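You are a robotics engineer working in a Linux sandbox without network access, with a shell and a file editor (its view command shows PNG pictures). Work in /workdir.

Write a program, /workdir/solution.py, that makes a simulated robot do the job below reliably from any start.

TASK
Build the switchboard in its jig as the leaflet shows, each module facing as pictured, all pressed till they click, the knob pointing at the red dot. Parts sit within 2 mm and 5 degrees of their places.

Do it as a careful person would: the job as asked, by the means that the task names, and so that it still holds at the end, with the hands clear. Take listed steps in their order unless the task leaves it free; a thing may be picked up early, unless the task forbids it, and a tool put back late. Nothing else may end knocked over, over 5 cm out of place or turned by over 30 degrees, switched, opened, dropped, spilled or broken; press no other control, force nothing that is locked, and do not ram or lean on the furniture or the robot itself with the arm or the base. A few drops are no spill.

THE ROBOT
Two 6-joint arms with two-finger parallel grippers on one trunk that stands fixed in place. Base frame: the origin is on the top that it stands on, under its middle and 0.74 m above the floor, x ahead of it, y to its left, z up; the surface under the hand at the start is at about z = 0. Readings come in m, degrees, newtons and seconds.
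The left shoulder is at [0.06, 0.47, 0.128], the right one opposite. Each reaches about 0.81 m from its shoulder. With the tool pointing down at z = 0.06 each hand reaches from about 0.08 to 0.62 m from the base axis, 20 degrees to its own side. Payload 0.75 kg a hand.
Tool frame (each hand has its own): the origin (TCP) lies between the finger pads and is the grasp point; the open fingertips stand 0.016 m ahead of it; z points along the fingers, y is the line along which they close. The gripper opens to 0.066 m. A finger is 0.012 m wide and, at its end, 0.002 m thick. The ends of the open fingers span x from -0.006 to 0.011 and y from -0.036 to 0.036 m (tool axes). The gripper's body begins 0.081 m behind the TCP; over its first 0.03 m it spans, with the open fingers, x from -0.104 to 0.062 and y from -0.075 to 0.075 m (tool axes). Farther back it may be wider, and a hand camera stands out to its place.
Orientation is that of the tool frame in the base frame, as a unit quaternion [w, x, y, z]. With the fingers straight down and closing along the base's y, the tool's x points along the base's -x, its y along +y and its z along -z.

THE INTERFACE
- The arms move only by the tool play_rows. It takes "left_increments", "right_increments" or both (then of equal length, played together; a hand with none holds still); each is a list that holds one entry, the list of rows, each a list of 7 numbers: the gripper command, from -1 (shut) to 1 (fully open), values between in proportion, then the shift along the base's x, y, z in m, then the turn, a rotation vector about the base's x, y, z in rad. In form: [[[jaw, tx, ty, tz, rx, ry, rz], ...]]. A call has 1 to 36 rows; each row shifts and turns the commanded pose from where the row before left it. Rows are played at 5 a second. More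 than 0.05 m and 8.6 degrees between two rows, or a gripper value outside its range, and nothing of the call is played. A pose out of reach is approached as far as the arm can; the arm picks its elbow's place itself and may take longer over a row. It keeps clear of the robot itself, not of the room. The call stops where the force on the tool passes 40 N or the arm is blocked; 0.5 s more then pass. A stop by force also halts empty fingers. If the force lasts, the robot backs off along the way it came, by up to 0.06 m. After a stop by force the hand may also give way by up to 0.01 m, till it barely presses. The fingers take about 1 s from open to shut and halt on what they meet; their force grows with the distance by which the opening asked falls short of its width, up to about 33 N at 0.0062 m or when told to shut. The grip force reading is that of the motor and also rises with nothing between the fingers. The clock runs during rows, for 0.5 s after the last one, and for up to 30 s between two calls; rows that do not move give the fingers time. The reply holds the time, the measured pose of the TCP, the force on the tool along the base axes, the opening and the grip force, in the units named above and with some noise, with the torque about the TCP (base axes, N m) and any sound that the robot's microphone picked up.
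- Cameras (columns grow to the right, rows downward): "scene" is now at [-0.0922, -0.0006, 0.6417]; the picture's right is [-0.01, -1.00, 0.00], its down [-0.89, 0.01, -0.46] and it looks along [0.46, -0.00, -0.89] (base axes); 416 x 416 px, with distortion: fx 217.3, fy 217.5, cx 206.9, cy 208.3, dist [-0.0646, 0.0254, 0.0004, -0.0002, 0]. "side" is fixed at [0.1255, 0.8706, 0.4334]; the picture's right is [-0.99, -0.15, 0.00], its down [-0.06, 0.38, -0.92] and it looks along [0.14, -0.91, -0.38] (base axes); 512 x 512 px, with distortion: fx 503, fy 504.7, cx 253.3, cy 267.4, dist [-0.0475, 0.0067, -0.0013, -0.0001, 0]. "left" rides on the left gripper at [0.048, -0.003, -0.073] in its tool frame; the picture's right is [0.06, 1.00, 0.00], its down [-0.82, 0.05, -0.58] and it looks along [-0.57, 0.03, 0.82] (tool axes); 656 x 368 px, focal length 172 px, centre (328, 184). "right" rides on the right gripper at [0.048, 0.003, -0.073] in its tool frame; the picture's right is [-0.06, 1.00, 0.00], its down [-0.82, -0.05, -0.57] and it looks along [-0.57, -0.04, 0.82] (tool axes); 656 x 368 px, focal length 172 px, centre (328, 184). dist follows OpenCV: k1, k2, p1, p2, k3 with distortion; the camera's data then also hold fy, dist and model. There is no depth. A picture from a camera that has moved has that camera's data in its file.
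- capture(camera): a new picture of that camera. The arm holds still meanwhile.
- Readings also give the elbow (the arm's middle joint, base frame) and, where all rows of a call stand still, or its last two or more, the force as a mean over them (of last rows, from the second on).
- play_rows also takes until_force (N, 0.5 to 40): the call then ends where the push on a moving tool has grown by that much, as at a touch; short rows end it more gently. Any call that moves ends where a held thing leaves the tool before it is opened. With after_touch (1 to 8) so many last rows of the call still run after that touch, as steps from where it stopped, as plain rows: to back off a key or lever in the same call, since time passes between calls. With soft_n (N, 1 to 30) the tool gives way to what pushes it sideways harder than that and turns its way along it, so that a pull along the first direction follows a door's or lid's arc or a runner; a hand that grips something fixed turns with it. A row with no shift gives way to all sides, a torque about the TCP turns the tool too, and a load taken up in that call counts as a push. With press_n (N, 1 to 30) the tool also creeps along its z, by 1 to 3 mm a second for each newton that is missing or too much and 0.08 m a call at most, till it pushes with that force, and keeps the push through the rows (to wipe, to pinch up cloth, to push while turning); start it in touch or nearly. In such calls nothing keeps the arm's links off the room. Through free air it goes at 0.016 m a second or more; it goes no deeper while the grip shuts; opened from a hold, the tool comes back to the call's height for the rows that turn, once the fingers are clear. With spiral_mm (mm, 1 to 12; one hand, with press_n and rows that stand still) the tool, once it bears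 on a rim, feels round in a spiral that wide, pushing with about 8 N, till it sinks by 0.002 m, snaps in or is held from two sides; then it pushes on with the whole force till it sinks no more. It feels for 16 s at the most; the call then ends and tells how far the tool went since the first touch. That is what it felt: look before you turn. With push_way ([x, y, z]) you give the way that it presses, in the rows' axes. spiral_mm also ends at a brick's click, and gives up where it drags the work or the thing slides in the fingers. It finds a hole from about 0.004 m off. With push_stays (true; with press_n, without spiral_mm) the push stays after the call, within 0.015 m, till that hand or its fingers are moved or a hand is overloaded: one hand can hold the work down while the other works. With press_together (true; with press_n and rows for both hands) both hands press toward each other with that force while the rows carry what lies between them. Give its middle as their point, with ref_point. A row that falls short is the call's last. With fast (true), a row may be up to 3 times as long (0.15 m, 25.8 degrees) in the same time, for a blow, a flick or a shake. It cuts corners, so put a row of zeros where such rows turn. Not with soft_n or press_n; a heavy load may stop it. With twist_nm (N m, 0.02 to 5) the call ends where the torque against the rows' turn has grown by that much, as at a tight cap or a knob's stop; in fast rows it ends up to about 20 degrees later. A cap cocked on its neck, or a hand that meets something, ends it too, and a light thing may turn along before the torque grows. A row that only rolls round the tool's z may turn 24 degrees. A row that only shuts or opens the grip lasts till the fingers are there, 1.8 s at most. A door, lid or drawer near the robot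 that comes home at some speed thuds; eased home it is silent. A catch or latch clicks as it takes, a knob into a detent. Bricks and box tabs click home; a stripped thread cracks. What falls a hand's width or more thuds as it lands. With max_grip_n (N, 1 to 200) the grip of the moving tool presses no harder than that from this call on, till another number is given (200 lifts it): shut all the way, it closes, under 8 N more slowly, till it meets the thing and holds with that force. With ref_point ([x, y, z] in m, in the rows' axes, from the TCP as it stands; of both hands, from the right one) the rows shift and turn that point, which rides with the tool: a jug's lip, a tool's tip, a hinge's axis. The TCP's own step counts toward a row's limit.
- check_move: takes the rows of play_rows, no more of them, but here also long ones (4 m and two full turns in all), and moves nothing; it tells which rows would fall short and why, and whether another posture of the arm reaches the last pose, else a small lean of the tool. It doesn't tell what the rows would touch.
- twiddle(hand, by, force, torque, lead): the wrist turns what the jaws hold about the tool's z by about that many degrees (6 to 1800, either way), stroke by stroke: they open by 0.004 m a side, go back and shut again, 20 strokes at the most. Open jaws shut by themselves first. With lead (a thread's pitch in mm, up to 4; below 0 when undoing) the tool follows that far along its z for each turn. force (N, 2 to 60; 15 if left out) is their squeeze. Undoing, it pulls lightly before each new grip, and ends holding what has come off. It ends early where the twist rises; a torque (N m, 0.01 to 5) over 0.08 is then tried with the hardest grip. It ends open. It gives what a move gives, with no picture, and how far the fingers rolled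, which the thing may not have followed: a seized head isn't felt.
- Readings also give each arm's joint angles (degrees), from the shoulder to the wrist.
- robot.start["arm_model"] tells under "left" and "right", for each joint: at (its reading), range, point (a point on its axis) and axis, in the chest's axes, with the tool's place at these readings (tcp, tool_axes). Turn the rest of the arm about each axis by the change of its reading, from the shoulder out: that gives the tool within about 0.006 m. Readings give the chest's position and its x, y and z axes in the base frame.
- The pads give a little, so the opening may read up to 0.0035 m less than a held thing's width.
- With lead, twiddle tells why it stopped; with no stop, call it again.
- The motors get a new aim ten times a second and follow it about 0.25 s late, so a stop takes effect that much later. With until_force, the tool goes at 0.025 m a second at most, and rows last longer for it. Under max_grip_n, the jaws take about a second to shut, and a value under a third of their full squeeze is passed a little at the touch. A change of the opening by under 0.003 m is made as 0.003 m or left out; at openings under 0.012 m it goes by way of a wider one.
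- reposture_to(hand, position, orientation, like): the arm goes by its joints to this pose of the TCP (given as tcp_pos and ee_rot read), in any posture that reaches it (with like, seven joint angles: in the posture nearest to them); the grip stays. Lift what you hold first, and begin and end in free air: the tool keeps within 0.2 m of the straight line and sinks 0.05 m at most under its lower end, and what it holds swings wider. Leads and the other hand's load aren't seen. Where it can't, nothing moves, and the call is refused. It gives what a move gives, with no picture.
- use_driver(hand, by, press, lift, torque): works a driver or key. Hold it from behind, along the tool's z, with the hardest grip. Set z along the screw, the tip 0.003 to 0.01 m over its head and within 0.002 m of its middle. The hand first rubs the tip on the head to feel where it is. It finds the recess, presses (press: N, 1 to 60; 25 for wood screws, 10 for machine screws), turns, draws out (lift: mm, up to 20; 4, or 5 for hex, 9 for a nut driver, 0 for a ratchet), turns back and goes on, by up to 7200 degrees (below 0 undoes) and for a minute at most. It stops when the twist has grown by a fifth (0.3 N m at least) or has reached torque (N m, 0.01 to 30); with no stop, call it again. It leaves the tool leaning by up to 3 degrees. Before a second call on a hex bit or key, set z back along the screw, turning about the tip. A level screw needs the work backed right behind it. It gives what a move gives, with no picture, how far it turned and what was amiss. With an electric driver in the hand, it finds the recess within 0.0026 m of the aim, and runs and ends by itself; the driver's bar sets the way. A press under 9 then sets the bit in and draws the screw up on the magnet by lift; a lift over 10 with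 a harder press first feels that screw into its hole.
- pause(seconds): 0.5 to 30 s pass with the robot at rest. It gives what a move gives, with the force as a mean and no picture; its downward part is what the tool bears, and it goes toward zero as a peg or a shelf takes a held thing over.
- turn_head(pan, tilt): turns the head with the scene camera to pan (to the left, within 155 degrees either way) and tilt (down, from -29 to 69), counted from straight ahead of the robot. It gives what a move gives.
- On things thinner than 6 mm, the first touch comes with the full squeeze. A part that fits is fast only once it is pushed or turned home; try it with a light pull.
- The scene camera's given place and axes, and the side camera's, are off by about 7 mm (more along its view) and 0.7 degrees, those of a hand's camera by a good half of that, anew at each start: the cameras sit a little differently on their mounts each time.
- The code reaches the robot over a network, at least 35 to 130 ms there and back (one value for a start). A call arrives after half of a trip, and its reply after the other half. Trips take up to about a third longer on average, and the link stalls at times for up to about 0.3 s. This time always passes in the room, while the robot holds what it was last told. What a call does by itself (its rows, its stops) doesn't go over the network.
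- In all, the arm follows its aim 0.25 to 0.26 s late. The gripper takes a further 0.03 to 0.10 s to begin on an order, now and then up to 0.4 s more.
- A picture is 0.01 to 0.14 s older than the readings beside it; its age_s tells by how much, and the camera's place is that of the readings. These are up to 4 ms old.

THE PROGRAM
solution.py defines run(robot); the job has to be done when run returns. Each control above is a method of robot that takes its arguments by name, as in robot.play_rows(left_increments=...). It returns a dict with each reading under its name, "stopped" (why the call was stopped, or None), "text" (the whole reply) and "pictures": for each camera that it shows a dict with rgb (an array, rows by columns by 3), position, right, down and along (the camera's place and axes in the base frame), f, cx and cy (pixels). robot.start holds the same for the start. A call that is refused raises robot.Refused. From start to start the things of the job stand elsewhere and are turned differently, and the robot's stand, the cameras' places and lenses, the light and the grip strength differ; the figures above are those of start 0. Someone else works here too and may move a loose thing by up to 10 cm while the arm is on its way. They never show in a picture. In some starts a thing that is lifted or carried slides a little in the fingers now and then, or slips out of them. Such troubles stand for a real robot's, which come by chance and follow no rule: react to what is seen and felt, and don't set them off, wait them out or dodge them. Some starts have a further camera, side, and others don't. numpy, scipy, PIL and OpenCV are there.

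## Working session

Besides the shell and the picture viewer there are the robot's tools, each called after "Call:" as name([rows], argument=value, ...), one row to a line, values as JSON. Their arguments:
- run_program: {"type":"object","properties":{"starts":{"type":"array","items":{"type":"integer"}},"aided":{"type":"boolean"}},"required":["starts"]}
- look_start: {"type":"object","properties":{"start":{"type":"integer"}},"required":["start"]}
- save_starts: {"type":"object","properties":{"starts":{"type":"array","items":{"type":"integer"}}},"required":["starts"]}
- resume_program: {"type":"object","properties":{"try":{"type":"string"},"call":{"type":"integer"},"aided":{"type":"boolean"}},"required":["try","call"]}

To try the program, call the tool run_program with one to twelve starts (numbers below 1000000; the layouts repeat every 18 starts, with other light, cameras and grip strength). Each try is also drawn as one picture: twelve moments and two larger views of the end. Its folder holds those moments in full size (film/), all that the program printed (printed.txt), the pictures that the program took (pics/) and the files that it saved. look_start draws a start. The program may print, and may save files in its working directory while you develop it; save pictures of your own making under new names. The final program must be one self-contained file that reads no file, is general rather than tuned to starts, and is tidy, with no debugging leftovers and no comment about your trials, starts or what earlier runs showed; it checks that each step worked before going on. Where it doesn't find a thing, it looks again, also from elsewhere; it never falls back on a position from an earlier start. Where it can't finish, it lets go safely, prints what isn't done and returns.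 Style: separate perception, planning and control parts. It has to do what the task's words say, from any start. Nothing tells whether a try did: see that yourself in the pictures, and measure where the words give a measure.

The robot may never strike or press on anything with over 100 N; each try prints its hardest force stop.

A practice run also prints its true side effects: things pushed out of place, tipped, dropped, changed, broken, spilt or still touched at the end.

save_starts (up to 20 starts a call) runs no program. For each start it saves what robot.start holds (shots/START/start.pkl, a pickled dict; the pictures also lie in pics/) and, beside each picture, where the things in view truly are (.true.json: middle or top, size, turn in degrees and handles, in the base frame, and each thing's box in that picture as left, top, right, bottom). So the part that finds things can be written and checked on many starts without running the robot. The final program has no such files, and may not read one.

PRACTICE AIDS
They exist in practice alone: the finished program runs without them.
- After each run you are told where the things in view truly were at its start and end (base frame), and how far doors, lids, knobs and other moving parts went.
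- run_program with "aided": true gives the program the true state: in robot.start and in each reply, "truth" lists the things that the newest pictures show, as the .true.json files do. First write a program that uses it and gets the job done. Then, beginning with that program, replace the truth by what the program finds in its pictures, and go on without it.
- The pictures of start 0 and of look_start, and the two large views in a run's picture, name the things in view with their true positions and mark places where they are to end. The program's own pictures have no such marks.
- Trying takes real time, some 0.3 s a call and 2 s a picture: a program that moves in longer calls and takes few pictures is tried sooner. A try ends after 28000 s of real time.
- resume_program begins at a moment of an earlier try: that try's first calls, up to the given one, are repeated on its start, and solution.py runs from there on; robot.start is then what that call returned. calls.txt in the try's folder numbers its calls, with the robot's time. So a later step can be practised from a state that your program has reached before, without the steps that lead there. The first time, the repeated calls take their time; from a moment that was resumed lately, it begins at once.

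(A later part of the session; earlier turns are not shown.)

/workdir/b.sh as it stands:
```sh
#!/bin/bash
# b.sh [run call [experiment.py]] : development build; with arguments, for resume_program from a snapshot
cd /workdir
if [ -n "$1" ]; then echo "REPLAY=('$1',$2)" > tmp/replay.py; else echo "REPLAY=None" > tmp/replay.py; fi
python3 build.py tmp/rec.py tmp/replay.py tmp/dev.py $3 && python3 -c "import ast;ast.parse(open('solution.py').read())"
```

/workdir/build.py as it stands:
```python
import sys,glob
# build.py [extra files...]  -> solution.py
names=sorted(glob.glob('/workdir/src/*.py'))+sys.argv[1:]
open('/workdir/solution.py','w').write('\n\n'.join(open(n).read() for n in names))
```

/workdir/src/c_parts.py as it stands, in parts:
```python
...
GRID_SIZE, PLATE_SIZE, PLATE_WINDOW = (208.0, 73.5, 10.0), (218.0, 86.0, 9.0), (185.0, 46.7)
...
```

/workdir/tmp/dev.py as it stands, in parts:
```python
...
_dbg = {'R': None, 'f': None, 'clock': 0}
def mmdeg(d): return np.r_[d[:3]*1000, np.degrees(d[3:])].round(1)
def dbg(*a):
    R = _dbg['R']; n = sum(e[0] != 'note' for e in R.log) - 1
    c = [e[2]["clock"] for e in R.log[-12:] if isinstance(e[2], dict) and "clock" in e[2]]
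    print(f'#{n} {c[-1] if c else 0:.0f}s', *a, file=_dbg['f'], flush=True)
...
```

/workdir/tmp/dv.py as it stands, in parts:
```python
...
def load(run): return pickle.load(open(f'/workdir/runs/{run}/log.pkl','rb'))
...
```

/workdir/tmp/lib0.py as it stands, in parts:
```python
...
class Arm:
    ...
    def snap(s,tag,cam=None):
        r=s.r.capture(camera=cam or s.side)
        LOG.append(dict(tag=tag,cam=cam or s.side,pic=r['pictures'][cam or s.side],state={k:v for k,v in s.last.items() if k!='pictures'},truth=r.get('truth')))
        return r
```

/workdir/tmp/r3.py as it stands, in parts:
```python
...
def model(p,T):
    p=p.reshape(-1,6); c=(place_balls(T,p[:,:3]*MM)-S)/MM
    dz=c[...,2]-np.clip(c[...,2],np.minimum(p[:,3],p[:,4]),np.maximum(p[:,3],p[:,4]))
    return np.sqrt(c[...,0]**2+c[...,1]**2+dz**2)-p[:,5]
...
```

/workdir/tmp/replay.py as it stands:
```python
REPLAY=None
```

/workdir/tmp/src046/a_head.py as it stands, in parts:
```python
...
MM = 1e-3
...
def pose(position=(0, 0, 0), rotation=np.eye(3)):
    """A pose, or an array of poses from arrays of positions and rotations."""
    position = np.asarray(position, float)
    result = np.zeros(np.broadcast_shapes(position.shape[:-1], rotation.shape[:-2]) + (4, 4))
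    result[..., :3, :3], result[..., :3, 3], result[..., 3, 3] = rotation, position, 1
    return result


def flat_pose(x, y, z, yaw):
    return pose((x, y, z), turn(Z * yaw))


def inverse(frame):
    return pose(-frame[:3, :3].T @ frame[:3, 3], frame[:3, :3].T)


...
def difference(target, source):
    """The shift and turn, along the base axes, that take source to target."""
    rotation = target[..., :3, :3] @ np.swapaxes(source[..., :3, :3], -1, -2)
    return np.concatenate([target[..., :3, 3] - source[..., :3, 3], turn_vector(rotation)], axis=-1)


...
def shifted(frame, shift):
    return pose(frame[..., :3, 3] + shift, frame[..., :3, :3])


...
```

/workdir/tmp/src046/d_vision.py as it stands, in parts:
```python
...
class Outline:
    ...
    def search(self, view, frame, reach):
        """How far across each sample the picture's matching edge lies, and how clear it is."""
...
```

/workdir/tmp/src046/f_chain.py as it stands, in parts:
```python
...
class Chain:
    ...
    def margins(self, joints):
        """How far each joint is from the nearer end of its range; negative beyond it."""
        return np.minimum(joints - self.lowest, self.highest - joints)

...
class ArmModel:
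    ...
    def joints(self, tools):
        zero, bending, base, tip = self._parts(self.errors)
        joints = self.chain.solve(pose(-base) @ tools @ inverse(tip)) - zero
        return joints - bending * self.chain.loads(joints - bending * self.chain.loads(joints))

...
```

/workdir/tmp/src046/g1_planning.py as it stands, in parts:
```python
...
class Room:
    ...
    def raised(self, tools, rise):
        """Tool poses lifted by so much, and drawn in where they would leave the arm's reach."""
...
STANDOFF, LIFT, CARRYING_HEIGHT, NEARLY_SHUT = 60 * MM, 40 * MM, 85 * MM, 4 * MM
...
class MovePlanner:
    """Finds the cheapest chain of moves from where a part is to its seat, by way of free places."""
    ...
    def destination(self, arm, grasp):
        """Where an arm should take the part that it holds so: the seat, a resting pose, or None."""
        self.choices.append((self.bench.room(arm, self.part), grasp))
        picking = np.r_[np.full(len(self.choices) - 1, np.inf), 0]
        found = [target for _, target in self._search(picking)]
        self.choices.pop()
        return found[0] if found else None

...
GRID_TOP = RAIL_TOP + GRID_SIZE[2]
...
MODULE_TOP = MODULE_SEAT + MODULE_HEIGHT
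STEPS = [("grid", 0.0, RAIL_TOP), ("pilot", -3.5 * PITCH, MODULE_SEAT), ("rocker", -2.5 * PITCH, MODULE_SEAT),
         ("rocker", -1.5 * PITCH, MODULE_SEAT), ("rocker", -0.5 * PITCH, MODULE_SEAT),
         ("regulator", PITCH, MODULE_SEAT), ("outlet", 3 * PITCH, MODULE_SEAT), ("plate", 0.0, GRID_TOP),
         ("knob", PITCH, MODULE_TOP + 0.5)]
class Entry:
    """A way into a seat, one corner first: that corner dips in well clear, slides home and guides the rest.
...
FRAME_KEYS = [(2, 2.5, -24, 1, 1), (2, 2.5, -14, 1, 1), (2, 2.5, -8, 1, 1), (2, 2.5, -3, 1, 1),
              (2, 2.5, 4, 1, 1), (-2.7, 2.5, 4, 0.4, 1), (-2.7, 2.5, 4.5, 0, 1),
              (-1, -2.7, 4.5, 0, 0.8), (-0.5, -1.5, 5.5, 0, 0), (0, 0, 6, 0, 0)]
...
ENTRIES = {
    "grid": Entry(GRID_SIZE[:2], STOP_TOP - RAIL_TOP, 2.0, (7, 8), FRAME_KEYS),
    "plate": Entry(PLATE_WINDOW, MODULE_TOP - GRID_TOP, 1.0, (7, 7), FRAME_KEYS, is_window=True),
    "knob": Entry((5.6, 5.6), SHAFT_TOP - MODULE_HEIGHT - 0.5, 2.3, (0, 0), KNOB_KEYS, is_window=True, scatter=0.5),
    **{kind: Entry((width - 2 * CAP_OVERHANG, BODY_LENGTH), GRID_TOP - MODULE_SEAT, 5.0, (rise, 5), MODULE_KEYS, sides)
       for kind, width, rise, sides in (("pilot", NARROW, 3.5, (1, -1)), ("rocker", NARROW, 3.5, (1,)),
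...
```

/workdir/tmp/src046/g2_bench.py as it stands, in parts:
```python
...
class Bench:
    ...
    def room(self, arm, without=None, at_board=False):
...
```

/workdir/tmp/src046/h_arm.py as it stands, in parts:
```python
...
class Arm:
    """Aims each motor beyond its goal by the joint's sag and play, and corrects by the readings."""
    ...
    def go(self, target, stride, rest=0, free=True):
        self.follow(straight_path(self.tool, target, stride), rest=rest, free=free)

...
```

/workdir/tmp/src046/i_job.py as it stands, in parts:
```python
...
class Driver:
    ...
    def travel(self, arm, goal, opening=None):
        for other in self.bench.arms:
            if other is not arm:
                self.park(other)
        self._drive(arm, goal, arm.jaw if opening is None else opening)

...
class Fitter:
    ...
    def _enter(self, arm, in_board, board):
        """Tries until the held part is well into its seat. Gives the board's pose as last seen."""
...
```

```bash
cd /workdir; cat runs/046_start151/printed.txt; grep -n -i -E "plate|mishap" runs/046_start151/dbg.txt | tail -70 | cut -c1-240; sed -n 266,284p src/g1_planning.py
```

```text
Mishap: the right arm fell short
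Mishap: the plate does not enter its seat
Mishap: the plate is not where it was
2:#4 7s jig (0.300,-0.098,0.000) upright y-90 [('grid', '(0.181,0.186,0.000) upright y51'), ('plate', '(0.481,0.221,0.000) upright y126')]
14:#24 46s !!! MISHAP <run_path>.Shortfall: the right arm fell short ['_persist', 'calibrate', 'travel', '_drive', 'follow_joints', '_send']
269:#397 631s PICK left plate (0.481,0.221,0.000) upright y126 lean 25 w20 
270:#400 640s    refit plate -> plate 0.99 [ 1.8  2.5  0.1 -0.6  0.  -0.3]
271:#402 642s    refit plate -> plate 0.98 [-0.8  0.7 -0.2 -0.6  0.2  0. ]
273:#406 647s    held plate -> 0.94 slip [ 0.4 -0.1  0.  -0.2 -0.1  0.3]
274:#406 647s SEAT left plate
275:#408 652s    held plate -> 0.97 slip [-0.1 -0.   0.   0.  -0.1 -0. ]
279:#411 654s    held plate -> 0.96 slip [ 0.1 -0.   0.  -0.  -0.1  0. ]
284:#415 662s    held plate -> 0.98 slip [ 0.1  0.1  0.  -0.1  0.4 -0.3]
289:#419 667s    held plate -> 0.93 slip [ 0.1 -0.1  0.  -0.  -0.   0.1]
294:#423 675s    held plate -> 0.97 slip [-0.1  0.   0.  -0.3  0.6 -0.4]
299:#427 680s    held plate -> 0.92 slip [ 0.1 -0.   0.  -0.1 -0.1  0. ]
304:#431 688s    held plate -> 0.96 slip [-0.1  0.1  0.   0.   0.2 -0. ]
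309:#435 692s    held plate -> 0.95 slip [ 0.1 -0.1  0.  -0.1 -0.   0.1]
314:#439 700s    held plate -> 0.91 slip [ 0.2  0.1  0.  -0.4  1.1  0.3]
319:#443 705s    held plate -> 0.95 slip [-0.  -0.1  0.  -0.   0.1  0.1]
324:#447 713s    held plate -> 0.97 slip [-0.2  0.1  0.   0.1  0.4 -0.2]
329:#451 718s    held plate -> 0.93 slip [ 0.1 -0.1  0.  -0.1 -0.1  0.1]
334:#455 726s    held plate -> 0.92 slip [ 0.2  0.1  0.  -0.3  0.4 -0.1]
337:#456 728s !!! MISHAP <run_path>.Mishap: the plate does not enter its seat ['_persist', '_fit', '_move', 'seat', '_enter']
338:#457 729s SEAT left plate
339:#459 732s    held plate -> 0.97 slip [ 0.1 -0.   0.   0.  -0.   0.1]
343:#462 734s    held plate -> 0.94 slip [-0.2 -0.   0.   0.1  0.1 -0. ]
348:#466 742s    held plate -> 0.88 slip [ 0.1  0.  -0.   0.   0.1 -0.2]
353:#470 747s    held plate -> 0.92 slip [ 0.  -0.1  0.  -0.   0.1  0.1]
358:#474 755s    held plate -> 0.89 slip [-0.1  0.1 -0.  -0.2  0.8  0.1]
363:#479 759s    refit plate -> plate 0.95 [ 0.  -1.5  6.5  3.6  0.5 -0.1]
365:#479 759s PICK right plate (0.300,-0.100,0.046) upright y90 lean 4 w20 
366:#482 771s    refit plate -> plate 0.85 [-0.2 -2.9 -0.3  0.  -1.5  0. ]
367:#482 771s    recognise [ 0.3 -0.1] -> plate 1.26 (0.237,0.015,0.005) upright y-2
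368:#482 771s    refit plate -> plate 1.00 [ 0.4 -2.6  1.5  3.4  1.9  1.8]
369:#482 771s PICK right plate (0.238,0.012,0.007) upright y-0 lean 11 w20 
370:#484 776s    refit plate -> None
371:#484 776s !!! MISHAP <run_path>.Mishap: the plate is not where it was ['_persist', '_fit', '_move', '_fetch', 'pick', 'track']
372:#487 781s examine plate [0.238 0.012] 2.0
374:#487 781s    fallen plate [0.238 0.012] -> plate 1.25 (0.301,-0.103,0.049) upright y90 tilt 5
375:#487 781s PICK right plate (0.300,-0.103,0.048) upright y90 lean 6 w16 
376:#489 791s    refit plate -> plate 0.95 [ 0.5  1.  -1.4  0.2 -4.2 -0.4]
377:#489 791s PICK right plate (0.301,-0.102,0.047) upright y90 lean 4 w16 
378:#491 795s    refit plate -> plate 0.95 [-0.8 -0.1 -0.5 -0.6  0.1  0.2]
379:#493 797s    refit plate -> plate 0.88 [ 0.1  0.4  0.1  0.  -0.2  0. ]
381:#497 802s    held plate -> 0.98 slip [ 0.6 -0.   0.   0.1  0.2  0. ]
382:#497 802s PUT right plate (0.350,-0.330,-0.001) upright y30
385:#506 818s PICK right plate (0.350,-0.330,-0.000) upright y29 lean 0 w20 
386:#508 822s    refit plate -> plate 1.00 [ 0.3  0.8 -0.6  0.2 -0.5  0.1]
387:#510 824s    refit plate -> plate 0.99 [-0.4 -0.2 -0.1  0.1 -0.4 -0.1]
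389:#514 829s    held plate -> 0.99 slip [ 0.1  0.   0.  -0.1 -0.4  0. ]
390:#514 829s SEAT right plate
391:#516 833s    held plate -> 0.98 slip [-0.1  0.  -0.  -0.  -0.  -0.1]
395:#519 835s    held plate -> 0.96 slip [-0.1  0.  -0.  -0.   0.   0. ]
400:#523 843s    held plate -> 0.99 slip [ 0.   0.1  0.   0.1 -0.1  0. ]
405:#528 848s    refit plate -> plate 1.00 [ 0.5  0.9  0.4  0.2 -1.   0. ]
407:#528 848s  PRESS plate owed 1
415:#539 861s SECURED plate
                + pinches((0, 0, KNOB_HEIGHT / 2), along_y, steep, KNOB_WIDTH, 45))
    width, seat_turns = NARROW if kind in NARROW_KINDS else WIDE, SEAT_TURNS.get(kind, (0,))
    grasps = (pinches((0, 0, 24.5), along_y, slight, MODULE_LENGTH, 58, seat_turns)
              + pinches((0, 0, 22.5), along_y, steep, MODULE_LENGTH, 58, seat_turns)
              + pinches((0, 0, 22.5), along_x, slight + steep, width, width + 13))
    endways = [side * 90 + lean for side in (1, -1) for lean in slanted]
    return grasps + (pinches((0, 0, 16.2), along_z, endways, 32.4, 48) if width == NARROW else [])


def rough_grasps(part):
    """Grasps for a small part that are askew to the planned ones, each with a cost for being so."""
    for grasp in grasps_for(part.kind):
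        pinch = part.frame @ grasp.tool @ PINCH
        for skew, roll in product((0, 10, -10, 18, -18), (0, 12, -12)):
            askew = moved(pinch, np.r_[0, 0, 0, skew * DEG * Z]) @ pose(rotation=spin(0, roll * DEG))
            across = 2 * np.abs(carry(inverse(askew) @ part.frame, part.shape.corners)[:, 1]).max()
            opening = min(across + 12 * MM, FULL_OPENING)
            if askew[2, 2] < -0.4 and opening > across + 5 * MM and askew[2, 3] > abs(askew[2, 1]) * opening / 2 + 3 * MM:
                tool = inverse(part.frame) @ askew @ inverse(PINCH)
```

```bash
cd /workdir; sed -n 269,368p runs/046_start151/dbg.txt | cut -c1-250; cat tmp/dev.py
```

```text
#397 631s PICK left plate (0.481,0.221,0.000) upright y126 lean 25 w20 
#400 640s    refit plate -> plate 0.99 [ 1.8  2.5  0.1 -0.6  0.  -0.3]
#402 642s    refit plate -> plate 0.98 [-0.8  0.7 -0.2 -0.6  0.2  0. ]
#404 645s   jaw 0 -> 18.9
#406 647s    held plate -> 0.94 slip [ 0.4 -0.1  0.  -0.2 -0.1  0.3]
#406 647s SEAT left plate
#408 652s    held plate -> 0.97 slip [-0.1 -0.   0.   0.  -0.1 -0. ]
#408 652s    sight board [-0.2 -0.9  0.3 -0.3 -0.2  0. ] part in board [  0.1   2.1  86.2   0.1  -0.1 179.9]
#409 653s       step 2 to z 83.0 err [-0.9 -0.3 -0.7 -0.2  0.2] [-3.5  7.2 -1.1]
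#410 654s       step 3 to z 73.0 err [ 0.5 -0.3  1.5 -0.2 -0.2] [ 0.3 -1.2  2. ]
#411 654s    held plate -> 0.96 slip [ 0.1 -0.   0.  -0.  -0.1  0. ]
#411 654s    sight board [ 0.1 -0.1 -0.2 -0.2 -0.3 -0. ] part in board [  -1.6    3.1   74.7    3.6  -14.2 -179.2]
#412 656s       step 4 to z 67.0 err [-0.1 -0.7  0.5  0.1  0.1] [-0.2  0.   1.8]
#413 657s       step 3 to z 62.0 err [ 0.9 -1.2  0.6 -0.  -0.1] [ 0.7 -2.1  1.6]
#414 662s       step 23 to z 48.0 err [ 1.   2.2  4.1  0.  -0.5] [ 3.1 -7.2  1.5]
#415 662s    held plate -> 0.98 slip [ 0.1  0.1  0.  -0.1  0.4 -0.3]
#415 662s    sight board [-0.1 -0.  -0.2  0.1  0.2 -0. ] part in board [   0.5    2.2   52.3    0.4    0.3 -179.4]
#416 665s       step 7 to z 79.3 err [-0.5  0.4 -4.5  0.3  0.4] [ 0.2  0.4 -3.7]
#417 666s       step 2 to z 81.5 err [-0.5 -0.2  3.6 -0.1 -0. ] [-4.9  5.9 -2. ]
#418 667s       step 4 to z 71.5 err [ 0.4 -0.5 -0.5 -0.1 -0.5] [ 0.7 -1.   1.8]
#419 667s    held plate -> 0.93 slip [ 0.1 -0.1  0.  -0.  -0.   0.1]
#419 667s    sight board [ 0.1 -0.1  0.3 -0.  -0.2 -0. ] part in board [ -1.8   2.6  70.7  -4.2  13.9 179.4]
#420 669s       step 3 to z 65.5 err [-0.5  0.4  0.4 -0.   0.1] [ 0.8 -0.5  2.1]
#421 670s       step 3 to z 60.5 err [ 0.3 -0.  -1.9 -0.   0.3] [-1.5  2.3 -0.1]
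#422 675s       step 23 to z 48.0 err [ 1.7  2.3  4.4  0.  -0.6] [ 2.9 -7.9 -0.1]
#423 675s    held plate -> 0.97 slip [-0.1  0.   0.  -0.3  0.6 -0.4]
#423 675s    sight board [ 0.   0.2 -0.2 -0.   0.2  0. ] part in board [   1.7    2.    52.7   -0.     0.6 -179.6]
#424 677s       step 7 to z 79.7 err [ 0.7  0.3 -1.9  0.2  0. ] [ 1.2 -1.  -3.1]
#425 678s       step 2 to z 82.0 err [-1.   0.1  0.8  0.1  0. ] [-2.2  2.5 -3. ]
#426 680s       step 3 to z 72.0 err [ 0.2  0.2  1.7 -0.2 -0.2] [ 0.1 -0.8  2.4]
#427 680s    held plate -> 0.92 slip [ 0.1 -0.   0.  -0.1 -0.1  0. ]
#427 680s    sight board [ 0.  -0.2  0.5  0.  -0.2  0.1] part in board [  -3.4    3.4   73.2    3.9  -13.8 -179.2]
#428 681s       step 3 to z 66.0 err [ 0.5 -0.8  0.3 -0.1  0.1] [0.4 1.  0.3]
#429 682s       step 3 to z 61.0 err [ 0.3 -0.2 -0.8  0.  -0. ] [ 1.3 -2.2  1.5]
#430 688s       step 23 to z 48.0 err [ 1.5  2.   4.1  0.2 -0.2] [ 3.2 -6.4 -0.6]
#431 688s    held plate -> 0.96 slip [-0.1  0.1  0.   0.   0.2 -0. ]
#431 688s    sight board [-0.2  0.3 -0.3  0.1  0.1 -0.1] part in board [   0.6    2.2   52.5    0.1    0.4 -179.7]
#432 690s       step 7 to z 79.4 err [ 0.3  0.8 -3.  -0.2  0.3] [-0.4 -1.1 -3.2]
#433 691s       step 2 to z 82.0 err [-0.2  0.5  3.9  0.2 -0.2] [-2.9  7.6 -1.7]
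#434 692s       step 4 to z 72.0 err [-0.8  0.3  0.2 -0.1 -0.1] [ 0.8 -0.5  1.1]
#435 692s    held plate -> 0.95 slip [ 0.1 -0.1  0.  -0.1 -0.   0.1]
#435 692s    sight board [ 0.1 -0.3  0.2 -0.1 -0.1  0.1] part in board [  -2.     3.3   72.     3.4  -13.6 -179.4]
#436 694s       step 3 to z 66.0 err [ 0.2 -1.  -1.8 -0.2  0.3] [ 0.3 -1.1  0.9]
#437 695s       step 2 to z 61.0 err [ 0.2 -0.2  1.3  0.1  0. ] [-0.6 -0.8  0.7]
#438 700s       step 23 to z 48.0 err [ 1.2  1.   4.3 -0.1 -0.7] [ 3.7 -7.7  1. ]
#439 700s    held plate -> 0.91 slip [ 0.2  0.1  0.  -0.4  1.1  0.3]
#439 700s    sight board [-0.3  0.3 -0.5  0.1  0.4 -0.1] part in board [   2.4    1.1   53.2   -0.4    1.2 -179.5]
#440 702s       step 7 to z 80.2 err [-0.4 -0.5 -3.7 -0.1 -0.2] [ 0.5  0.7 -4.2]
#441 704s       step 2 to z 83.0 err [-0.3  2.4  3.3  0.6 -0.1] [-2.7  6.8 -1.8]
#442 705s       step 4 to z 73.0 err [ 0.5 -1.  -0.6 -0.4 -0.1] [-0.2  0.9  0.6]
#443 705s    held plate -> 0.95 slip [-0.  -0.1  0.  -0.   0.1  0.1]
#443 705s    sight board [ 0.4 -0.4  0.3 -0.2 -0.2  0. ] part in board [ -1.7   0.7  72.2  -3.1  14.4 179.3]
#444 707s       step 3 to z 67.0 err [0.2 0.1 0.2 0.1 0.1] [-0.1  0.3  0.5]
#445 708s       step 3 to z 62.0 err [ 0.9 -1.4  0.6  0.1 -0.1] [ 0.5 -1.4  1.4]
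#446 713s       step 23 to z 48.0 err [ 0.5  2.2  3.7 -0.2 -0.4] [ 2.1 -5.7 -0.2]
#447 713s    held plate -> 0.97 slip [-0.2  0.1  0.   0.1  0.4 -0.2]
#447 713s    sight board [-0.1  0.4 -0.3  0.2 -0.1  0.1] part in board [   0.7    1.2   52.     0.3   -0.8 -179.5]
#448 715s       step 7 to z 79.0 err [-1.1 -0.3 -3.7 -0.3  0.3] [-0.2 -1.4 -4. ]
#449 716s       step 2 to z 83.0 err [-0.5  1.3  2.   0.4 -0.4] [-2.5  6.8 -0.9]
#450 718s       step 3 to z 73.0 err [ 0.2  0.2  1.3 -0.2  0.1] [ 1.1 -0.9  1.7]
#451 718s    held plate -> 0.93 slip [ 0.1 -0.1  0.  -0.1 -0.1  0.1]
#451 718s    sight board [ 0.2 -0.2  0.5 -0.2 -0.1 -0. ] part in board [ -2.1   4.3  73.7  -3.1  13.8 179.3]
#452 719s       step 3 to z 67.0 err [ 0.9 -0.8  0.3 -0.1  0.1] [ 1.1 -0.1  1.9]
#453 720s       step 3 to z 62.0 err [-0.1 -0.2 -1.  -0.  -0. ] [ 0.7 -1.4  1.9]
#454 726s       step 23 to z 48.1 err [ 1.   2.1  3.7  0.1 -0.6] [ 2.3 -5.4  0.1]
#455 726s    held plate -> 0.92 slip [ 0.2  0.1  0.  -0.3  0.4 -0.1]
#455 726s    sight board [-0.   0.3 -0.3  0.1  0.  -0.1] part in board [   0.9    3.4   52.2    0.5    0.6 -179.7]
#456 728s       step 7 to z 79.2 err [-0.9 -0.9 -3.1  0.   0.2] [ 0.4 -0.6 -3.7]
#456 728s !!! MISHAP <run_path>.Mishap: the plate does not enter its seat ['_persist', '_fit', '_move', 'seat', '_enter']
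#457 729s SEAT left plate
#459 732s    held plate -> 0.97 slip [ 0.1 -0.   0.   0.  -0.   0.1]
#459 732s    sight board [-0.1 -0.9  0.4 -0.4 -0.3 -0. ] part in board [ -0.5   0.7  88.2  -0.1   0.2 180. ]
#460 733s       step 2 to z 83.0 err [-0.3  1.  -1.8 -0.1  0.3] [-3.1  6.7 -1.1]
#461 734s       step 3 to z 73.0 err [ 0.1  1.   0.1  0.1 -0.1] [1.2 0.3 1.4]
#462 734s    held plate -> 0.94 slip [-0.2 -0.   0.   0.1  0.1 -0. ]
#462 734s    sight board [ 0.2 -0.2 -0.3 -0.  -0.2  0.1] part in board [ -2.1   4.   73.5  -3.5  13.7 179.3]
#463 736s       step 3 to z 67.0 err [ 0.1 -0.4  0.2 -0.4  0.1] [-0.5 -0.3  1.9]
#464 737s       step 3 to z 62.0 err [-0.2 -0.4  0.2  0.  -0.1] [-0.2 -1.1  1.9]
#465 742s       step 23 to z 48.0 err [ 1.7  1.4  3.9  0.2 -0.4] [ 3.1 -8.2  1.6]
#466 742s    held plate -> 0.88 slip [ 0.1  0.  -0.   0.   0.1 -0.2]
#466 742s    sight board [-0.3  0.1 -0.2  0.1  0.1 -0.1] part in board [   1.6    1.7   52.1    0.5    0.3 -179.5]
#467 745s       step 7 to z 79.0 err [-1.4  0.3 -4.6  0.2  0.3] [ 0.2 -0.5 -3.6]
#468 746s       step 2 to z 81.5 err [-0.2  0.2  3.4  0.4 -0.2] [-3.4  7.3 -1.6]
#469 747s       step 4 to z 71.5 err [ 0.2  0.3  0.4 -0.5 -0.1] [-0.5 -0.7  1.6]
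#470 747s    held plate -> 0.92 slip [ 0.  -0.1  0.  -0.   0.1  0.1]
#470 747s    sight board [ 0.2  0.1  0.4 -0.1 -0.2  0.1] part in board [  -1.8    3.3   71.5    3.3  -14.3 -179.3]
#471 749s       step 3 to z 65.5 err [ 1.3 -0.2 -0.6  0.   0.1] [ 0.3 -1.3  1.7]
#472 750s       step 2 to z 60.5 err [-0.9 -0.3 -3.   0.1  0.2] [ 1.8 -3.  -0.3]
#473 755s       step 23 to z 48.0 err [ 1.3  0.3  2.4 -0.1 -0.2] [ 1.7 -4.7 -1.9]
#474 755s    held plate -> 0.89 slip [-0.1  0.1 -0.  -0.2  0.8  0.1]
#474 755s    sight board [-0.2 -0.3 -0.2  0.   0.2 -0.1] part in board [  1.1   0.4  51.    1.   -0.4 179.7]
#474 755s   let go (0.300,-0.100,0.051) upright y90 [ 1.7 -4.7 -1.9]
#475 756s   jaw 23 -> 22.9
#477 758s   jaw 33 -> 32.8
#479 759s    refit plate -> plate 0.95 [ 0.  -1.5  6.5  3.6  0.5 -0.1]
#479 759s    laid in board [  1.5   0.   46.5   5.6   0.8 179.8]
#479 759s PICK right plate (0.300,-0.100,0.046) upright y90 lean 4 w20 
#482 771s    refit plate -> plate 0.85 [-0.2 -2.9 -0.3  0.  -1.5  0. ]
#482 771s    recognise [ 0.3 -0.1] -> plate 1.26 (0.237,0.015,0.005) upright y-2
#482 771s    refit plate -> plate 1.00 [ 0.4 -2.6  1.5  3.4  1.9  1.8]
import traceback, os
REPLAY = globals().get('REPLAY')
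_dbg = {'R': None, 'f': None, 'clock': 0}
def mmdeg(d): return np.r_[d[:3]*1000, np.degrees(d[3:])].round(1)
def dbg(*a):
    R = _dbg['R']; n = sum(e[0] != 'note' for e in R.log) - 1
    c = [e[2]["clock"] for e in R.log[-12:] if isinstance(e[2], dict) and "clock" in e[2]]
    print(f'#{n} {c[-1] if c else 0:.0f}s', *a, file=_dbg['f'], flush=True)
def _wrap(owner, name, before=None, after=None):
    old = owner[name] if isinstance(owner, dict) else getattr(owner, name)
    static = not isinstance(owner, dict) and isinstance(owner.__dict__[name], staticmethod)
    def new(*a, **k):
        if before: before(*a, **k)
        r = old(*a, **k)
        if after: after(r, *a, **k)
        return r
    if isinstance(owner, dict): owner[name] = new
    else: setattr(owner, name, staticmethod(new) if static else new)
def _fr(f): return f'({f[0,3]:.3f},{f[1,3]:.3f},{f[2,3]:.3f}) {rest_of(f)} y{np.degrees(yaw_of(f)):.0f}'
def _shot(view, tag, things): _dbg['R'].note('fit', view.frame, tag, things)
def _after_refit(r, view, part, *a, **k):
    dbg('   refit', part.kind, '->', None if r is None else f'{r.kind} {r.score:.2f} {mmdeg(difference(r.frame, part.frame))}')
    _shot(view, 'refit' if r else 'FAIL', [((r or part).kind, (r or part).frame)])
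def _after_rec(r, view, kinds, place, *a, **k):
    dbg('   recognise', place[:2].round(3), '->', None if r is None else f'{r.kind} {r.score:.2f} {_fr(r.frame)}')
    _shot(view, 'rec', [(r.kind, r.frame)] if r else [])
_wrap(globals(), 'refit', after=_after_refit)
def _after_held(r, view, part, tool, *a, **k):
    pinch = tool @ PINCH
    dbg('   held', part.kind, '->', None if r is None else f'{r.score:.2f} slip {mmdeg(difference(inverse(pinch) @ r.frame @ inverse(part.frame) @ pinch, np.eye(4)))}')
    _shot(view, 'refit' if r else 'FAIL', [((r or part).kind, (r or part).frame)])
_wrap(globals(), 'refit_held', after=_after_held)
_wrap(globals(), 'recognise', after=_after_rec)
_wrap(globals(), 'find_mount', after=lambda r, *a: dbg('mount', round(r[1], 2), mmdeg(difference(r[0], a[1]))))
_wrap(globals(), 'find_jig_closely', after=lambda r, v, g, **k: (dbg('  jig', round(r.agreement, 2), mmdeg(difference(r.frame, g))), _shot(v, 'jig', [('jig', r.frame)])))
_wrap(Scout, 'find_jig', after=lambda r, s: dbg('jig', _fr(s.bench.jig.frame), [(p.kind, _fr(p.frame)) for p in s.bench.loose]))
_wrap(Scout, '_take_in', after=lambda r, s, v: dbg('specks', [(k.kinds[0][:2], *k.middle[:2].round(2).tolist(), round(k.score, 2)) for k in s.bench.specks if k.score > .1]))
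_wrap(Scout, '_examine', before=lambda s, v, k: dbg('examine', k.kinds[0], k.middle[:2].round(3), round(k.score, 2)))
_wrap(Scout, 'sight', after=lambda r, s, arm, board, *a: dbg('   sight board', mmdeg(difference(r, board)), *(('part in board', mmdeg(difference(inverse(r) @ arm.part.frame, np.eye(4)))) if arm.part else ())))
_wrap(Scout, 'sight_laid', after=lambda r, s, arm, part, board: dbg('   laid in board', mmdeg(difference(inverse(s.bench.jig.frame) @ part.frame, np.eye(4)))))
_wrap(Fitter, 'secure', after=lambda r, s, part, seat: dbg('SECURED', part.kind))
def _after_nudge(r, arm, target): dbg('      step nudge err', mmdeg(difference(inverse(_dbg['board']) @ arm.tool @ PINCH, inverse(_dbg['board']) @ target @ PINCH)), arm.force)
_wrap(Arm, 'nudge', after=_after_nudge)
_wrap(Fitter, 'pick', before=lambda s, part, arm, g: dbg('PICK', arm.side, part.kind, _fr(part.frame), f'lean {np.degrees(np.arccos(min(1, -(part.frame @ g.tool)[2, 2]))):.0f} w{g.width * 1000:.0f}', 'ROUGH' * g.rough))
_wrap(Fitter, 'slide', before=lambda s, part, arm, t, sh: dbg('SLIDE', arm.side, part.kind, _fr(part.frame), sh, t[:3, 2]))
_wrap(Fitter, 'put_down', before=lambda s, arm, f: dbg('PUT', arm.side, arm.part.kind, _fr(f)))
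_wrap(Fitter, 'seat', before=lambda s, arm, f: dbg('SEAT', arm.side, arm.part.kind))
_wrap(Fitter, '_press', before=lambda s, kind, seat: dbg(' PRESS', kind, 'owed', s.bench.clicks_owed()))
_wrap(Fitter, '_push', after=lambda r, arm, home, *a: dbg('  pushed', mmdeg(difference(arm.tool, home)), arm.force, 'clicks', arm.clicks, 'pops', arm.pops))
_wrap(Fitter, '_let_go', before=lambda arm, o: arm.grasp and dbg('  let go', _fr(arm.tool @ inverse(arm.grasp.tool)), arm.force))
_wrap(Arm, 'set_jaw', after=lambda r, arm, o, **k: dbg(f'  jaw {o * 1000:.0f} -> {arm.opening * 1000:.1f}'))
_wrap(Job, '_recover', before=lambda s: dbg('!!! MISHAP', traceback.format_exc().strip().splitlines()[-1], [l.split()[-1] for l in traceback.format_exc().splitlines() if l.startswith('  File') and not l.endswith('new')]))
_plain_run = run
def run(robot):
    np.set_printoptions(suppress=True, linewidth=200, precision=3)
    R = _dbg['R'] = Recorder(robot, *(REPLAY or ())); _dbg['f'] = open(globals().get('DBG', 'dbg.txt'), 'w')
    try: _plain_run(R)
    except BaseException: dbg(traceback.format_exc()); raise
    finally:
        dbg('END', f'cpu {time.process_time():.0f}s')
        if 'DBG' not in globals(): R.save()
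def _after_follow(r, arm, path, **k):
    if _dbg.get('entering') and arm.part:
        b = _dbg['board']; p = inverse(b) @ arm.tool @ inverse(arm.grasp.tool); t = inverse(b) @ np.array(path)[-1] @ inverse(arm.grasp.tool)
        dbg('      step', len(path), 'to z', round(t[2, 3] * 1000, 1), 'err', mmdeg(difference(p, t))[:5], arm.force)
_wrap(Arm, 'follow', after=_after_follow)
_wrap(Fitter, '_enter', before=lambda s, arm, ib, b: _dbg.update(entering=True, board=b), after=lambda *a: _dbg.update(entering=False))
_wrap(Scout, 'sight', after=lambda r, *a: _dbg.update(board=r))
_wrap(Job, '_recover', before=lambda s: _dbg.update(entering=False))

# ---- snapshots of the job's state before each move
import io, sys, types
_mod = sys.modules['sol'] = types.ModuleType('sol')
for _n, _c in list(globals().items()):
    if isinstance(_c, type) and _n in 'Job Bench Arm Driver Scout Fitter Chain ArmModel Part Speck Prism Shape Grasp'.split():
        _c.__module__ = 'sol'; setattr(_mod, _n, _c)
class _P(pickle.Pickler):
    def persistent_id(s, o): return 'robot' if isinstance(o, Recorder) else None
class _U(pickle.Unpickler):
    def persistent_load(s, i): return _dbg['R']
_snaps = {}
def _snap(job, *a):
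    f = io.BytesIO(); _P(f).dump(job); _snaps[sum(e[0] != 'note' for e in _dbg['R'].log) - 1] = f.getvalue()
def load_snap(name, call): return _U(io.BytesIO(pickle.load(open(f'/workdir/runs/{name}/snap.pkl', 'rb'))[call])).load()
_wrap(Job, '_move', before=_snap)
_replay_run = run
def run(robot):
    global _plain_run, REPLAY
    if REPLAY and 'DBG' not in globals():
        name, call = REPLAY; REPLAY = None
        def _plain_run(R):
            R.log = [e for e in pickle.load(open(f'/workdir/runs/{name}/log.pkl', 'rb')) if e[0] != 'note'][:call + 1]
            job = load_snap(name, call)
            if 'experiment' in globals(): return experiment(job)
            try:
                for kind, x, z in STEPS[len(job.bench.fitted):]:
                    job._persist(job._fit, kind, job.bench.jig.frame @ pose((x * MM, 0, z * MM)))
            except Unfinished as reason: print('Not done', reason)
            job.stand_back()
    try: _replay_run(robot)
    finally: pickle.dump(_snaps, open(f'/workdir/runs/{REPLAY[0]}/snap.pkl' if REPLAY else 'snap.pkl', 'wb'))
_wrap(Arm, 'bear', after=lambda r, arm, home, f: arm.part is None and dbg('      bear', f[-1], mmdeg(difference(arm.tool, home)), 'tilt', np.degrees(arm.tool[2, :2]).round(1), arm.force, getattr(arm, "torque", 0), arm.clicks))

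def _after_fallen(r, view, kind, place, *a, **k):
    dbg('   fallen', kind, place[:2].round(3), '->', None if r is None else f'{r.kind} {r.score:.2f} {_fr(r.frame)} tilt {np.degrees(np.arccos(min(1, RESTS[rest_of(r.frame)][2] @ r.frame[2, :3]))):.0f}')
    _shot(view, 'fallen', [(r.kind, r.frame)] if r else [])
_wrap(globals(), 'recognise_fallen', after=_after_fallen)
```

```bash
cd /workdir; cat > tmp/st9.py <<'E'
import glob,re,collections,sys
tries=collections.defaultdict(collections.Counter)
for f in sorted(sum([glob.glob(f'/workdir/runs/{p}_start*/dbg.txt') for p in sys.argv[1:]],[])):
    L=open(f).read().splitlines(); cur=None; errs=[]
    def close():
        global cur,errs
        if cur:
            tries[cur][len(errs)]+=1
            if len(errs)>1: print(f.split('/')[-2],cur,errs)
        cur=None; errs=[]
    for i,l in enumerate(L):
        m=re.search(r'SEAT (\w+) (\w+)',l)
        if m: close(); cur=m[2]
        elif cur and re.search(r'let go|MISHAP|pushed',l): close()
        elif cur:
            m=re.search(r'step (\d+) to z ([\d.]+) err (\[.*?\])',l)
            if m and int(m[1])>=12: errs.append(re.sub(r'\s+',' ',m[3]))
            if cur=='knob' and 'nudge' in l and 'nudge' not in L[i+1]: errs.append('n')
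for k,v in tries.items(): print(k,sorted(v.items()))
E
python3 tmp/st9.py 037 039 046 | cut -c1-260
```

```text
037_start124 rocker ['[ 3. 0.4 11. 0.3 -1.6]', '[ 0.4 -0. 0.5 0. -0. ]']
037_start124 outlet ['[-3.2 4.4 10.8 0.8 1.3]', '[0.2 0.6 0.5 0.2 0.2]']
037_start128 rocker ['[ 3.4 1.9 11.9 0.6 -1.2]', '[-0.3 -0.3 -0.8 0.2 0.1]']
037_start128 rocker ['[ 1.8 -0.6 9.9 0.5 -0.9]', '[ 0.7 -0.3 1.9 0.1 -0.1]']
037_start135 outlet ['[-0.8 -0.6 9.8 0.2 0.7]', '[ 0.7 -0.7 -1.3 -0.1 -0.2]']
037_start136 rocker ['[ 2.1 -0.2 11.3 0.5 -1. ]', '[-0.5 -0.5 2.1 0.1 0. ]']
037_start136 plate ['[ 2.7 3.1 5.7 0.1 -0.8]', '[ 0.5 -1. 4.1 0.2 -0.6]']
037_start136 knob ['n', 'n']
039_start139 pilot ['[-1.3 5.1 10.6 1.1 1.1]', '[ 1.6 -0.3 0.2 0.2 -0.1]']
039_start139 rocker ['[ 1.7 3.6 11.4 0.8 0.7]', '[ 1.2 -0.3 -0. -0.1 0.2]']
039_start139 knob ['n', 'n']
039_start140 rocker ['[ 2.8 -0.9 10.3 -0.5 -1.3]', '[-0.1 -0.3 0.6 -0.3 0.1]']
039_start142 rocker ['[-2. 5.6 11.3 1.1 1.1]', '[-0.4 1.8 -0.4 0.1 -0.2]']
039_start143 knob ['n', 'n']
039_start144 outlet ['[-2.7 0.8 5.7 0.4 0.8]', '[ 0.5 -0.2 -1.7 0.1 -0. ]']
039_start145 knob ['n', 'n']
039_start146 rocker ['[ 1.8 1.4 8.2 0.3 -1. ]', '[ 1.1 -0.6 1.5 -0.2 -0. ]']
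039_start148 rocker ['[ 2. 0.8 8. 0.3 -0.9]', '[-0.3 0.6 -1.3 -0.2 0.1]']
039_start148 rocker ['[-0.9 5. 11.4 0.7 1.1]', '[ 1.2 -0.1 -2.2 -0. -0.1]']
039_start148 knob ['n', 'n']
046_start150 rocker ['[ 2.7 -0.8 10.5 0.5 -1.2]', '[-0.1 -0.4 0.1 -0. -0.4]']
046_start151 plate ['[ 1. 2.2 4.1 0. -0.5]', '[ 1.7 2.3 4.4 0. -0.6]', '[ 1.5 2. 4.1 0.2 -0.2]', '[ 1.2 1. 4.3 -0.1 -0.7]', '[ 0.5 2.2 3.7 -0.2 -0.4]', '[ 1. 2.1 3.7 0.1 -0.6]']
046_start151 plate ['[ 1.7 1.4 3.9 0.2 -0.4]', '[ 1.3 0.3 2.4 -0.1 -0.2]']
046_start152 knob ['n', 'n']
046_start154 knob ['n', 'n']
046_start155 rocker ['[ 2.2 -1.6 10.5 0. -1.2]', '[ 1.1 0.5 1.9 -0. -0.4]']
046_start155 knob ['n', 'n']
046_start156 grid ['[ 1.5 -3.4 4. -0.1 -0.2]', '[-0.4 -0.6 0.7 0.1 -0. ]']
046_start156 rocker ['[-1.2 4. 11.5 1.1 0.9]', '[ 0.5 1. -1.3 -0.2 -0.1]']
046_start158 knob ['n', 'n', 'n']
046_start160 rocker ['[ 2.4 -0.9 11.5 0.4 -1.3]', '[-0.2 -0.3 -0.8 0.2 0.3]']
grid [(1, 35), (2, 1)]
pilot [(1, 35), (2, 1)]
rocker [(0, 1), (1, 94), (2, 14)]
regulator [(0, 1), (1, 35)]
outlet [(1, 32), (2, 3)]
plate [(0, 2), (1, 35), (2, 2), (6, 1)]
knob [(1, 25), (2, 8), (3, 1)]
```

```bash
cd /workdir; python3 - <<'E'
import pickle
for r in ('046_start151','037_start136'):
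    print(sorted(pickle.load(open(f'runs/{r}/snap.pkl','rb'))))
E
grep -n "SEAT.*plate" runs/037_start136/dbg.txt
cat > tmp/x1.py <<'E'
def experiment(job):
    kind, x, z = STEPS[7]
    seat = job.bench.jig.frame @ pose((x * MM, 0, z * MM))
    arm = next(a for a in job.bench.arms if a.part)
    target = MovePlanner(job.bench, arm.part, seat).destination(arm, arm.grasp)
    board = job.bench.jig.frame; in_board = inverse(board) @ target
    job.driver.travel(arm, job.bench.room(arm).raised(target @ arm.grasp.tool, CARRYING_HEIGHT - target[2, 3]))
    base = FRAME_KEYS[:7]
    for name, tail in (('old', FRAME_KEYS[7:]),
                       ('stay', [(-1, -2.7, 4.5, 0, 0.8), (-1, -2.7, 5.5, 0, 0), (-1, -2.7, 6, 0, 0)]),
                       ('stay2', [(-2, -2.7, 4.5, 0, 0.8), (-2, -2.7, 6.5, 0, 0.3), (-1.5, -2.2, 6.5, 0, 0)]),
                       ('old', FRAME_KEYS[7:]),
                       ('stay', [(-1, -2.7, 4.5, 0, 0.8), (-1, -2.7, 5.5, 0, 0), (-1, -2.7, 6, 0, 0)]),
                       ('stay2', [(-2, -2.7, 4.5, 0, 0.8), (-2, -2.7, 6.5, 0, 0.3), (-1.5, -2.2, 6.5, 0, 0)])):
        e = ENTRIES['plate'] = Entry(PLATE_WINDOW, MODULE_TOP - GRID_TOP, 1.0, (7, 7), base + tail, is_window=True)
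        e.aim_offsets = e.aim_offsets[:1]
        dbg('TRY', name)
        try:
            job.fitter._enter(arm, in_board, board); dbg('ENTERED', name)
            arm.go(shifted(arm.tool, 25 * MM * Z), stride=4 * MM)
        except Mishap as m: dbg('NO', name, m)
E
./b.sh 046_start151 406 tmp/x1.py
```

```text
[52, 55, 63, 72, 81, 94, 102, 113, 121, 132, 140, 159, 167, 177, 185, 195, 203, 213, 221, 234, 243, 252, 261, 278, 289, 297, 308, 316, 325, 333, 349, 357, 372, 380, 397, 406, 457, 479, 482, 485, 489, 497, 506, 514, 528, 539, 547, 566]
[47, 50, 53, 63, 72, 80, 93, 102, 111, 120, 135, 144, 154, 163, 182, 191, 201, 210, 235, 244, 254, 262, 272, 280, 297, 305, 322, 330, 347, 356, 378, 390, 399, 438]
252:#356 556s SEAT left plate
```

Call:
resume_program(try="046_start151", call=406)

```text
start 151: the program ran to its end; ended at 728 s after 55 calls; force stops 0; side effects: board plate is still touched; picture: runs/047_start151/film.png
truly, at the start (base frame, m): module grid middle [0.17, 0.204, 0.005], turned -129.0 degrees; pilot light middle [0.377, -0.433, 0.011], turned -154.0 degrees; rocker switch middle [0.173, -0.065, 0.011], turned 14.0 degrees; rocker switch middle [0.008, -0.333, 0.011], turned -99.0 degrees; rocker switch middle [0.2, -0.181, 0.011], turned 111.0 degrees; fan regulator middle [0.211, -0.355, 0.019], turned -54.0 degrees; outlet module middle [0.31, -0.34, 0.015], turned 9.0 degrees; regulator knob middle [0.378, -0.189, 0.007], turned 84.0 degrees; face plate middle [0.47, 0.24, 0.005], turned -54.0 degrees; switchboard leaflet middle [0.586, -0.167, 0.133], turned -93.0 degrees
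truly, at the end (base frame, m): module grid middle [0.288, -0.08, 0.035], turned -90.0 degrees; pilot light middle [0.288, 0.0, 0.039], turned 90.0 degrees; rocker switch middle [0.288, -0.046, 0.039], turned -90.0 degrees; rocker switch middle [0.288, -0.069, 0.039], turned -90.0 degrees; rocker switch middle [0.288, -0.023, 0.039], turned -90.0 degrees; fan regulator middle [0.288, -0.103, 0.041], turned -90.0 degrees; outlet module middle [0.288, -0.149, 0.037], turned -90.0 degrees; regulator knob middle [0.378, -0.189, 0.007], turned 84.0 degrees; face plate middle [0.29, -0.082, 0.081], turned -89.0 degrees; switchboard leaflet middle [0.586, -0.167, 0.133], turned -93.0 degrees
```

```bash
cd /workdir; grep -E "TRY|ENTERED|NO |step 2[0-9]|step 1[0-9]|sight board" runs/047_start151/dbg.txt | cut -c1-200
```

```text
#407 652s TRY old
#408 652s    sight board [-0.4 -0.8  0.2 -0.3 -0.2  0. ] part in board [  0.1   2.1  86.2   0.1  -0.  179.8]
#411 654s    sight board [ 0.5 -0.4 -0.1 -0.1 -0.3 -0. ] part in board [  -3.     2.6   73.2    3.4  -14.  -179.2]
#414 662s       step 23 to z 48.0 err [ 0.9  1.6  4.   0.2 -0.4] [ 3.2 -7.9  2.1]
#415 662s    sight board [-0.1  0.1 -0.4  0.1  0.2 -0.1] part in board [   0.4    1.5   52.3    0.5    0.5 -179.2]
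#416 665s NO old the plate does not enter its seat
#416 665s TRY stay
#417 665s    sight board [-0.1 -1.1  0.  -0.4 -0.3  0. ] part in board [  -0.     1.5   75.    -0.2    0.4 -179. ]
#420 667s    sight board [-0.1 -0.1 -0.1 -0.  -0.2 -0. ] part in board [  -1.4    3.6   73.9    3.6  -13.8 -179.3]
#423 675s       step 22 to z 47.9 err [ 0.6  2.4  1.8  0.1 -0.2] [ 4.2  -7.44  0.17]
#424 675s    sight board [-0.   0.1  0.1  0.1  0.2  0. ] part in board [  1.2  -0.3  50.2   1.7  -1.5 179.8]
#424 675s ENTERED stay
#425 677s TRY stay2
#426 677s    sight board [-0.1 -1.   0.2 -0.4 -0.4  0.1] part in board [  1.2   0.3  71.7   2.4  -1.7 179.7]
#429 680s    sight board [ 0.1 -0.7 -0.  -0.2 -0.1 -0.1] part in board [  -0.9    3.3   75.7    4.1  -13.6 -179.2]
#432 688s       step 21 to z 47.9 err [-0.4  3.6  4.5 -0.4 -0.1] [ 2.4 -4.4  1.7]
#433 688s    sight board [-0.3  0.7 -0.3  0.3  0.3 -0. ] part in board [   1.6    1.5   53.    -0.5   -0.  -179.3]
#434 690s NO stay2 the plate does not enter its seat
#434 690s TRY old
#435 690s    sight board [-0.3 -1.1  0.5 -0.4 -0.3  0. ] part in board [   1.7    0.6   77.6   -1.1   -0.4 -179.6]
#438 692s    sight board [ 0.3 -0.1 -0.5 -0.1 -0.2  0.1] part in board [  -1.6    2.7   75.1    3.3  -13.8 -179.4]
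#441 700s       step 23 to z 48.0 err [ 1.2  1.8  4.   0.1 -0.7] [ 2.1 -8.6  1.8]
#442 700s    sight board [-0.2  0.2 -0.   0.1  0.2 -0.1] part in board [   1.     1.9   52.     0.6    0.4 -179.4]
#443 703s NO old the plate does not enter its seat
#443 703s TRY stay
#444 703s    sight board [-0.2 -1.2  0.2 -0.4 -0.3  0.1] part in board [   0.1    3.    75.    -0.2    0.9 -179.2]
#447 706s    sight board [ 0.5 -0.  -0.3  0.  -0.3 -0. ] part in board [ -0.7   2.   73.9  -3.7  14.1 179.1]
#450 713s       step 22 to z 48.0 err [ 0.9  2.7  3.5  0.2 -0.6] [ 3.05 -6.08 -0.15]
#451 713s    sight board [-0.2  0.   0.1 -0.   0.1 -0.1] part in board [   1.6    0.1   51.6   -0.1    0.7 -179.5]
#452 716s NO stay the plate does not enter its seat
#452 716s TRY stay2
#453 716s    sight board [-0.3 -1.   0.3 -0.4 -0.4  0. ] part in board [   1.1    0.2   75.7    0.2    1.  -179.8]
#456 718s    sight board [ 0.1 -0.1 -0.2 -0.  -0.1  0. ] part in board [ -1.4   3.   73.9  -3.6  14.1 179.4]
#459 726s       step 21 to z 47.9 err [-2.5  6.6  4.3 -0.2 -0.1] [ 3.6 -2.5  3.1]
#460 726s    sight board [ 0.3  0.1 -0.2  0.1  0.1  0. ] part in board [  -1.1    4.    52.5   -0.    -0.2 -179.2]
#461 728s NO stay2 the plate does not enter its seat
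```

```bash
cd /workdir; cat > tmp/x1.py <<'E'
def experiment(job):
    kind, x, z = STEPS[7]
    seat = job.bench.jig.frame @ pose((x * MM, 0, z * MM))
    arm = next(a for a in job.bench.arms if a.part)
    target = MovePlanner(job.bench, arm.part, seat).destination(arm, arm.grasp)
    board = job.bench.jig.frame; in_board = inverse(board) @ target
    job.driver.travel(arm, job.bench.room(arm).raised(target @ arm.grasp.tool, CARRYING_HEIGHT - target[2, 3]))
    e = ENTRIES['plate']; e.aim_offsets = e.aim_offsets[:1]
    old = Arm.follow
    def follow(arm, path, rest=0, free=True):
        if free: return old(arm, path, rest=rest, free=free)
        for i in range(0, len(path), 2):
            old(arm, path[i:i + 2], rest=rest, free=free)
            b = _dbg['board']; t = inverse(b) @ path[i:i + 2][-1] @ inverse(arm.grasp.tool) @ flat_pose(0, 0, 0, np.pi)
            want = arm.model.joints(path[i:i + 2][-1])
            dbg('   target', mmdeg(difference(t, np.eye(4))), 'jerr', np.degrees(arm.joints - want).round(2), 'aim', np.degrees(arm.aim - arm.joints).round(2), 'margins', np.degrees(arm.chain.margins(want)).round(0))
    Arm.follow = follow
    for _ in range(2):
        try:
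            job.fitter._enter(arm, in_board, board); dbg('ENTERED')
            arm.go(shifted(arm.tool, 25 * MM * Z), stride=4 * MM)
        except Mishap as m: dbg('NO', m)
E
./b.sh 046_start151 406 tmp/x1.py
```

```text
(no output)
```

Call:
resume_program(try="046_start151", call=406)

```text
start 151: the program ran to its end; ended at 696 s after 44 calls; force stops 0; side effects: board plate is still touched; picture: runs/048_start151/film.png
truly, at the start (base frame, m): module grid middle [0.17, 0.204, 0.005], turned -129.0 degrees; pilot light middle [0.377, -0.433, 0.011], turned -154.0 degrees; rocker switch middle [0.173, -0.065, 0.011], turned 14.0 degrees; rocker switch middle [0.008, -0.333, 0.011], turned -99.0 degrees; rocker switch middle [0.2, -0.181, 0.011], turned 111.0 degrees; fan regulator middle [0.211, -0.355, 0.019], turned -54.0 degrees; outlet module middle [0.31, -0.34, 0.015], turned 9.0 degrees; regulator knob middle [0.378, -0.189, 0.007], turned 84.0 degrees; face plate middle [0.47, 0.24, 0.005], turned -54.0 degrees; switchboard leaflet middle [0.586, -0.167, 0.133], turned -93.0 degrees
truly, at the end (base frame, m): module grid middle [0.288, -0.08, 0.035], turned -90.0 degrees; pilot light middle [0.288, 0.0, 0.039], turned 90.0 degrees; rocker switch middle [0.288, -0.046, 0.039], turned -90.0 degrees; rocker switch middle [0.288, -0.069, 0.039], turned -90.0 degrees; rocker switch middle [0.288, -0.023, 0.039], turned -90.0 degrees; fan regulator middle [0.288, -0.103, 0.041], turned -90.0 degrees; outlet module middle [0.288, -0.149, 0.037], turned -90.0 degrees; regulator knob middle [0.378, -0.189, 0.007], turned 84.0 degrees; face plate middle [0.289, -0.081, 0.079], turned -89.0 degrees; switchboard leaflet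 middle [0.586, -0.167, 0.133], turned -93.0 degrees
```

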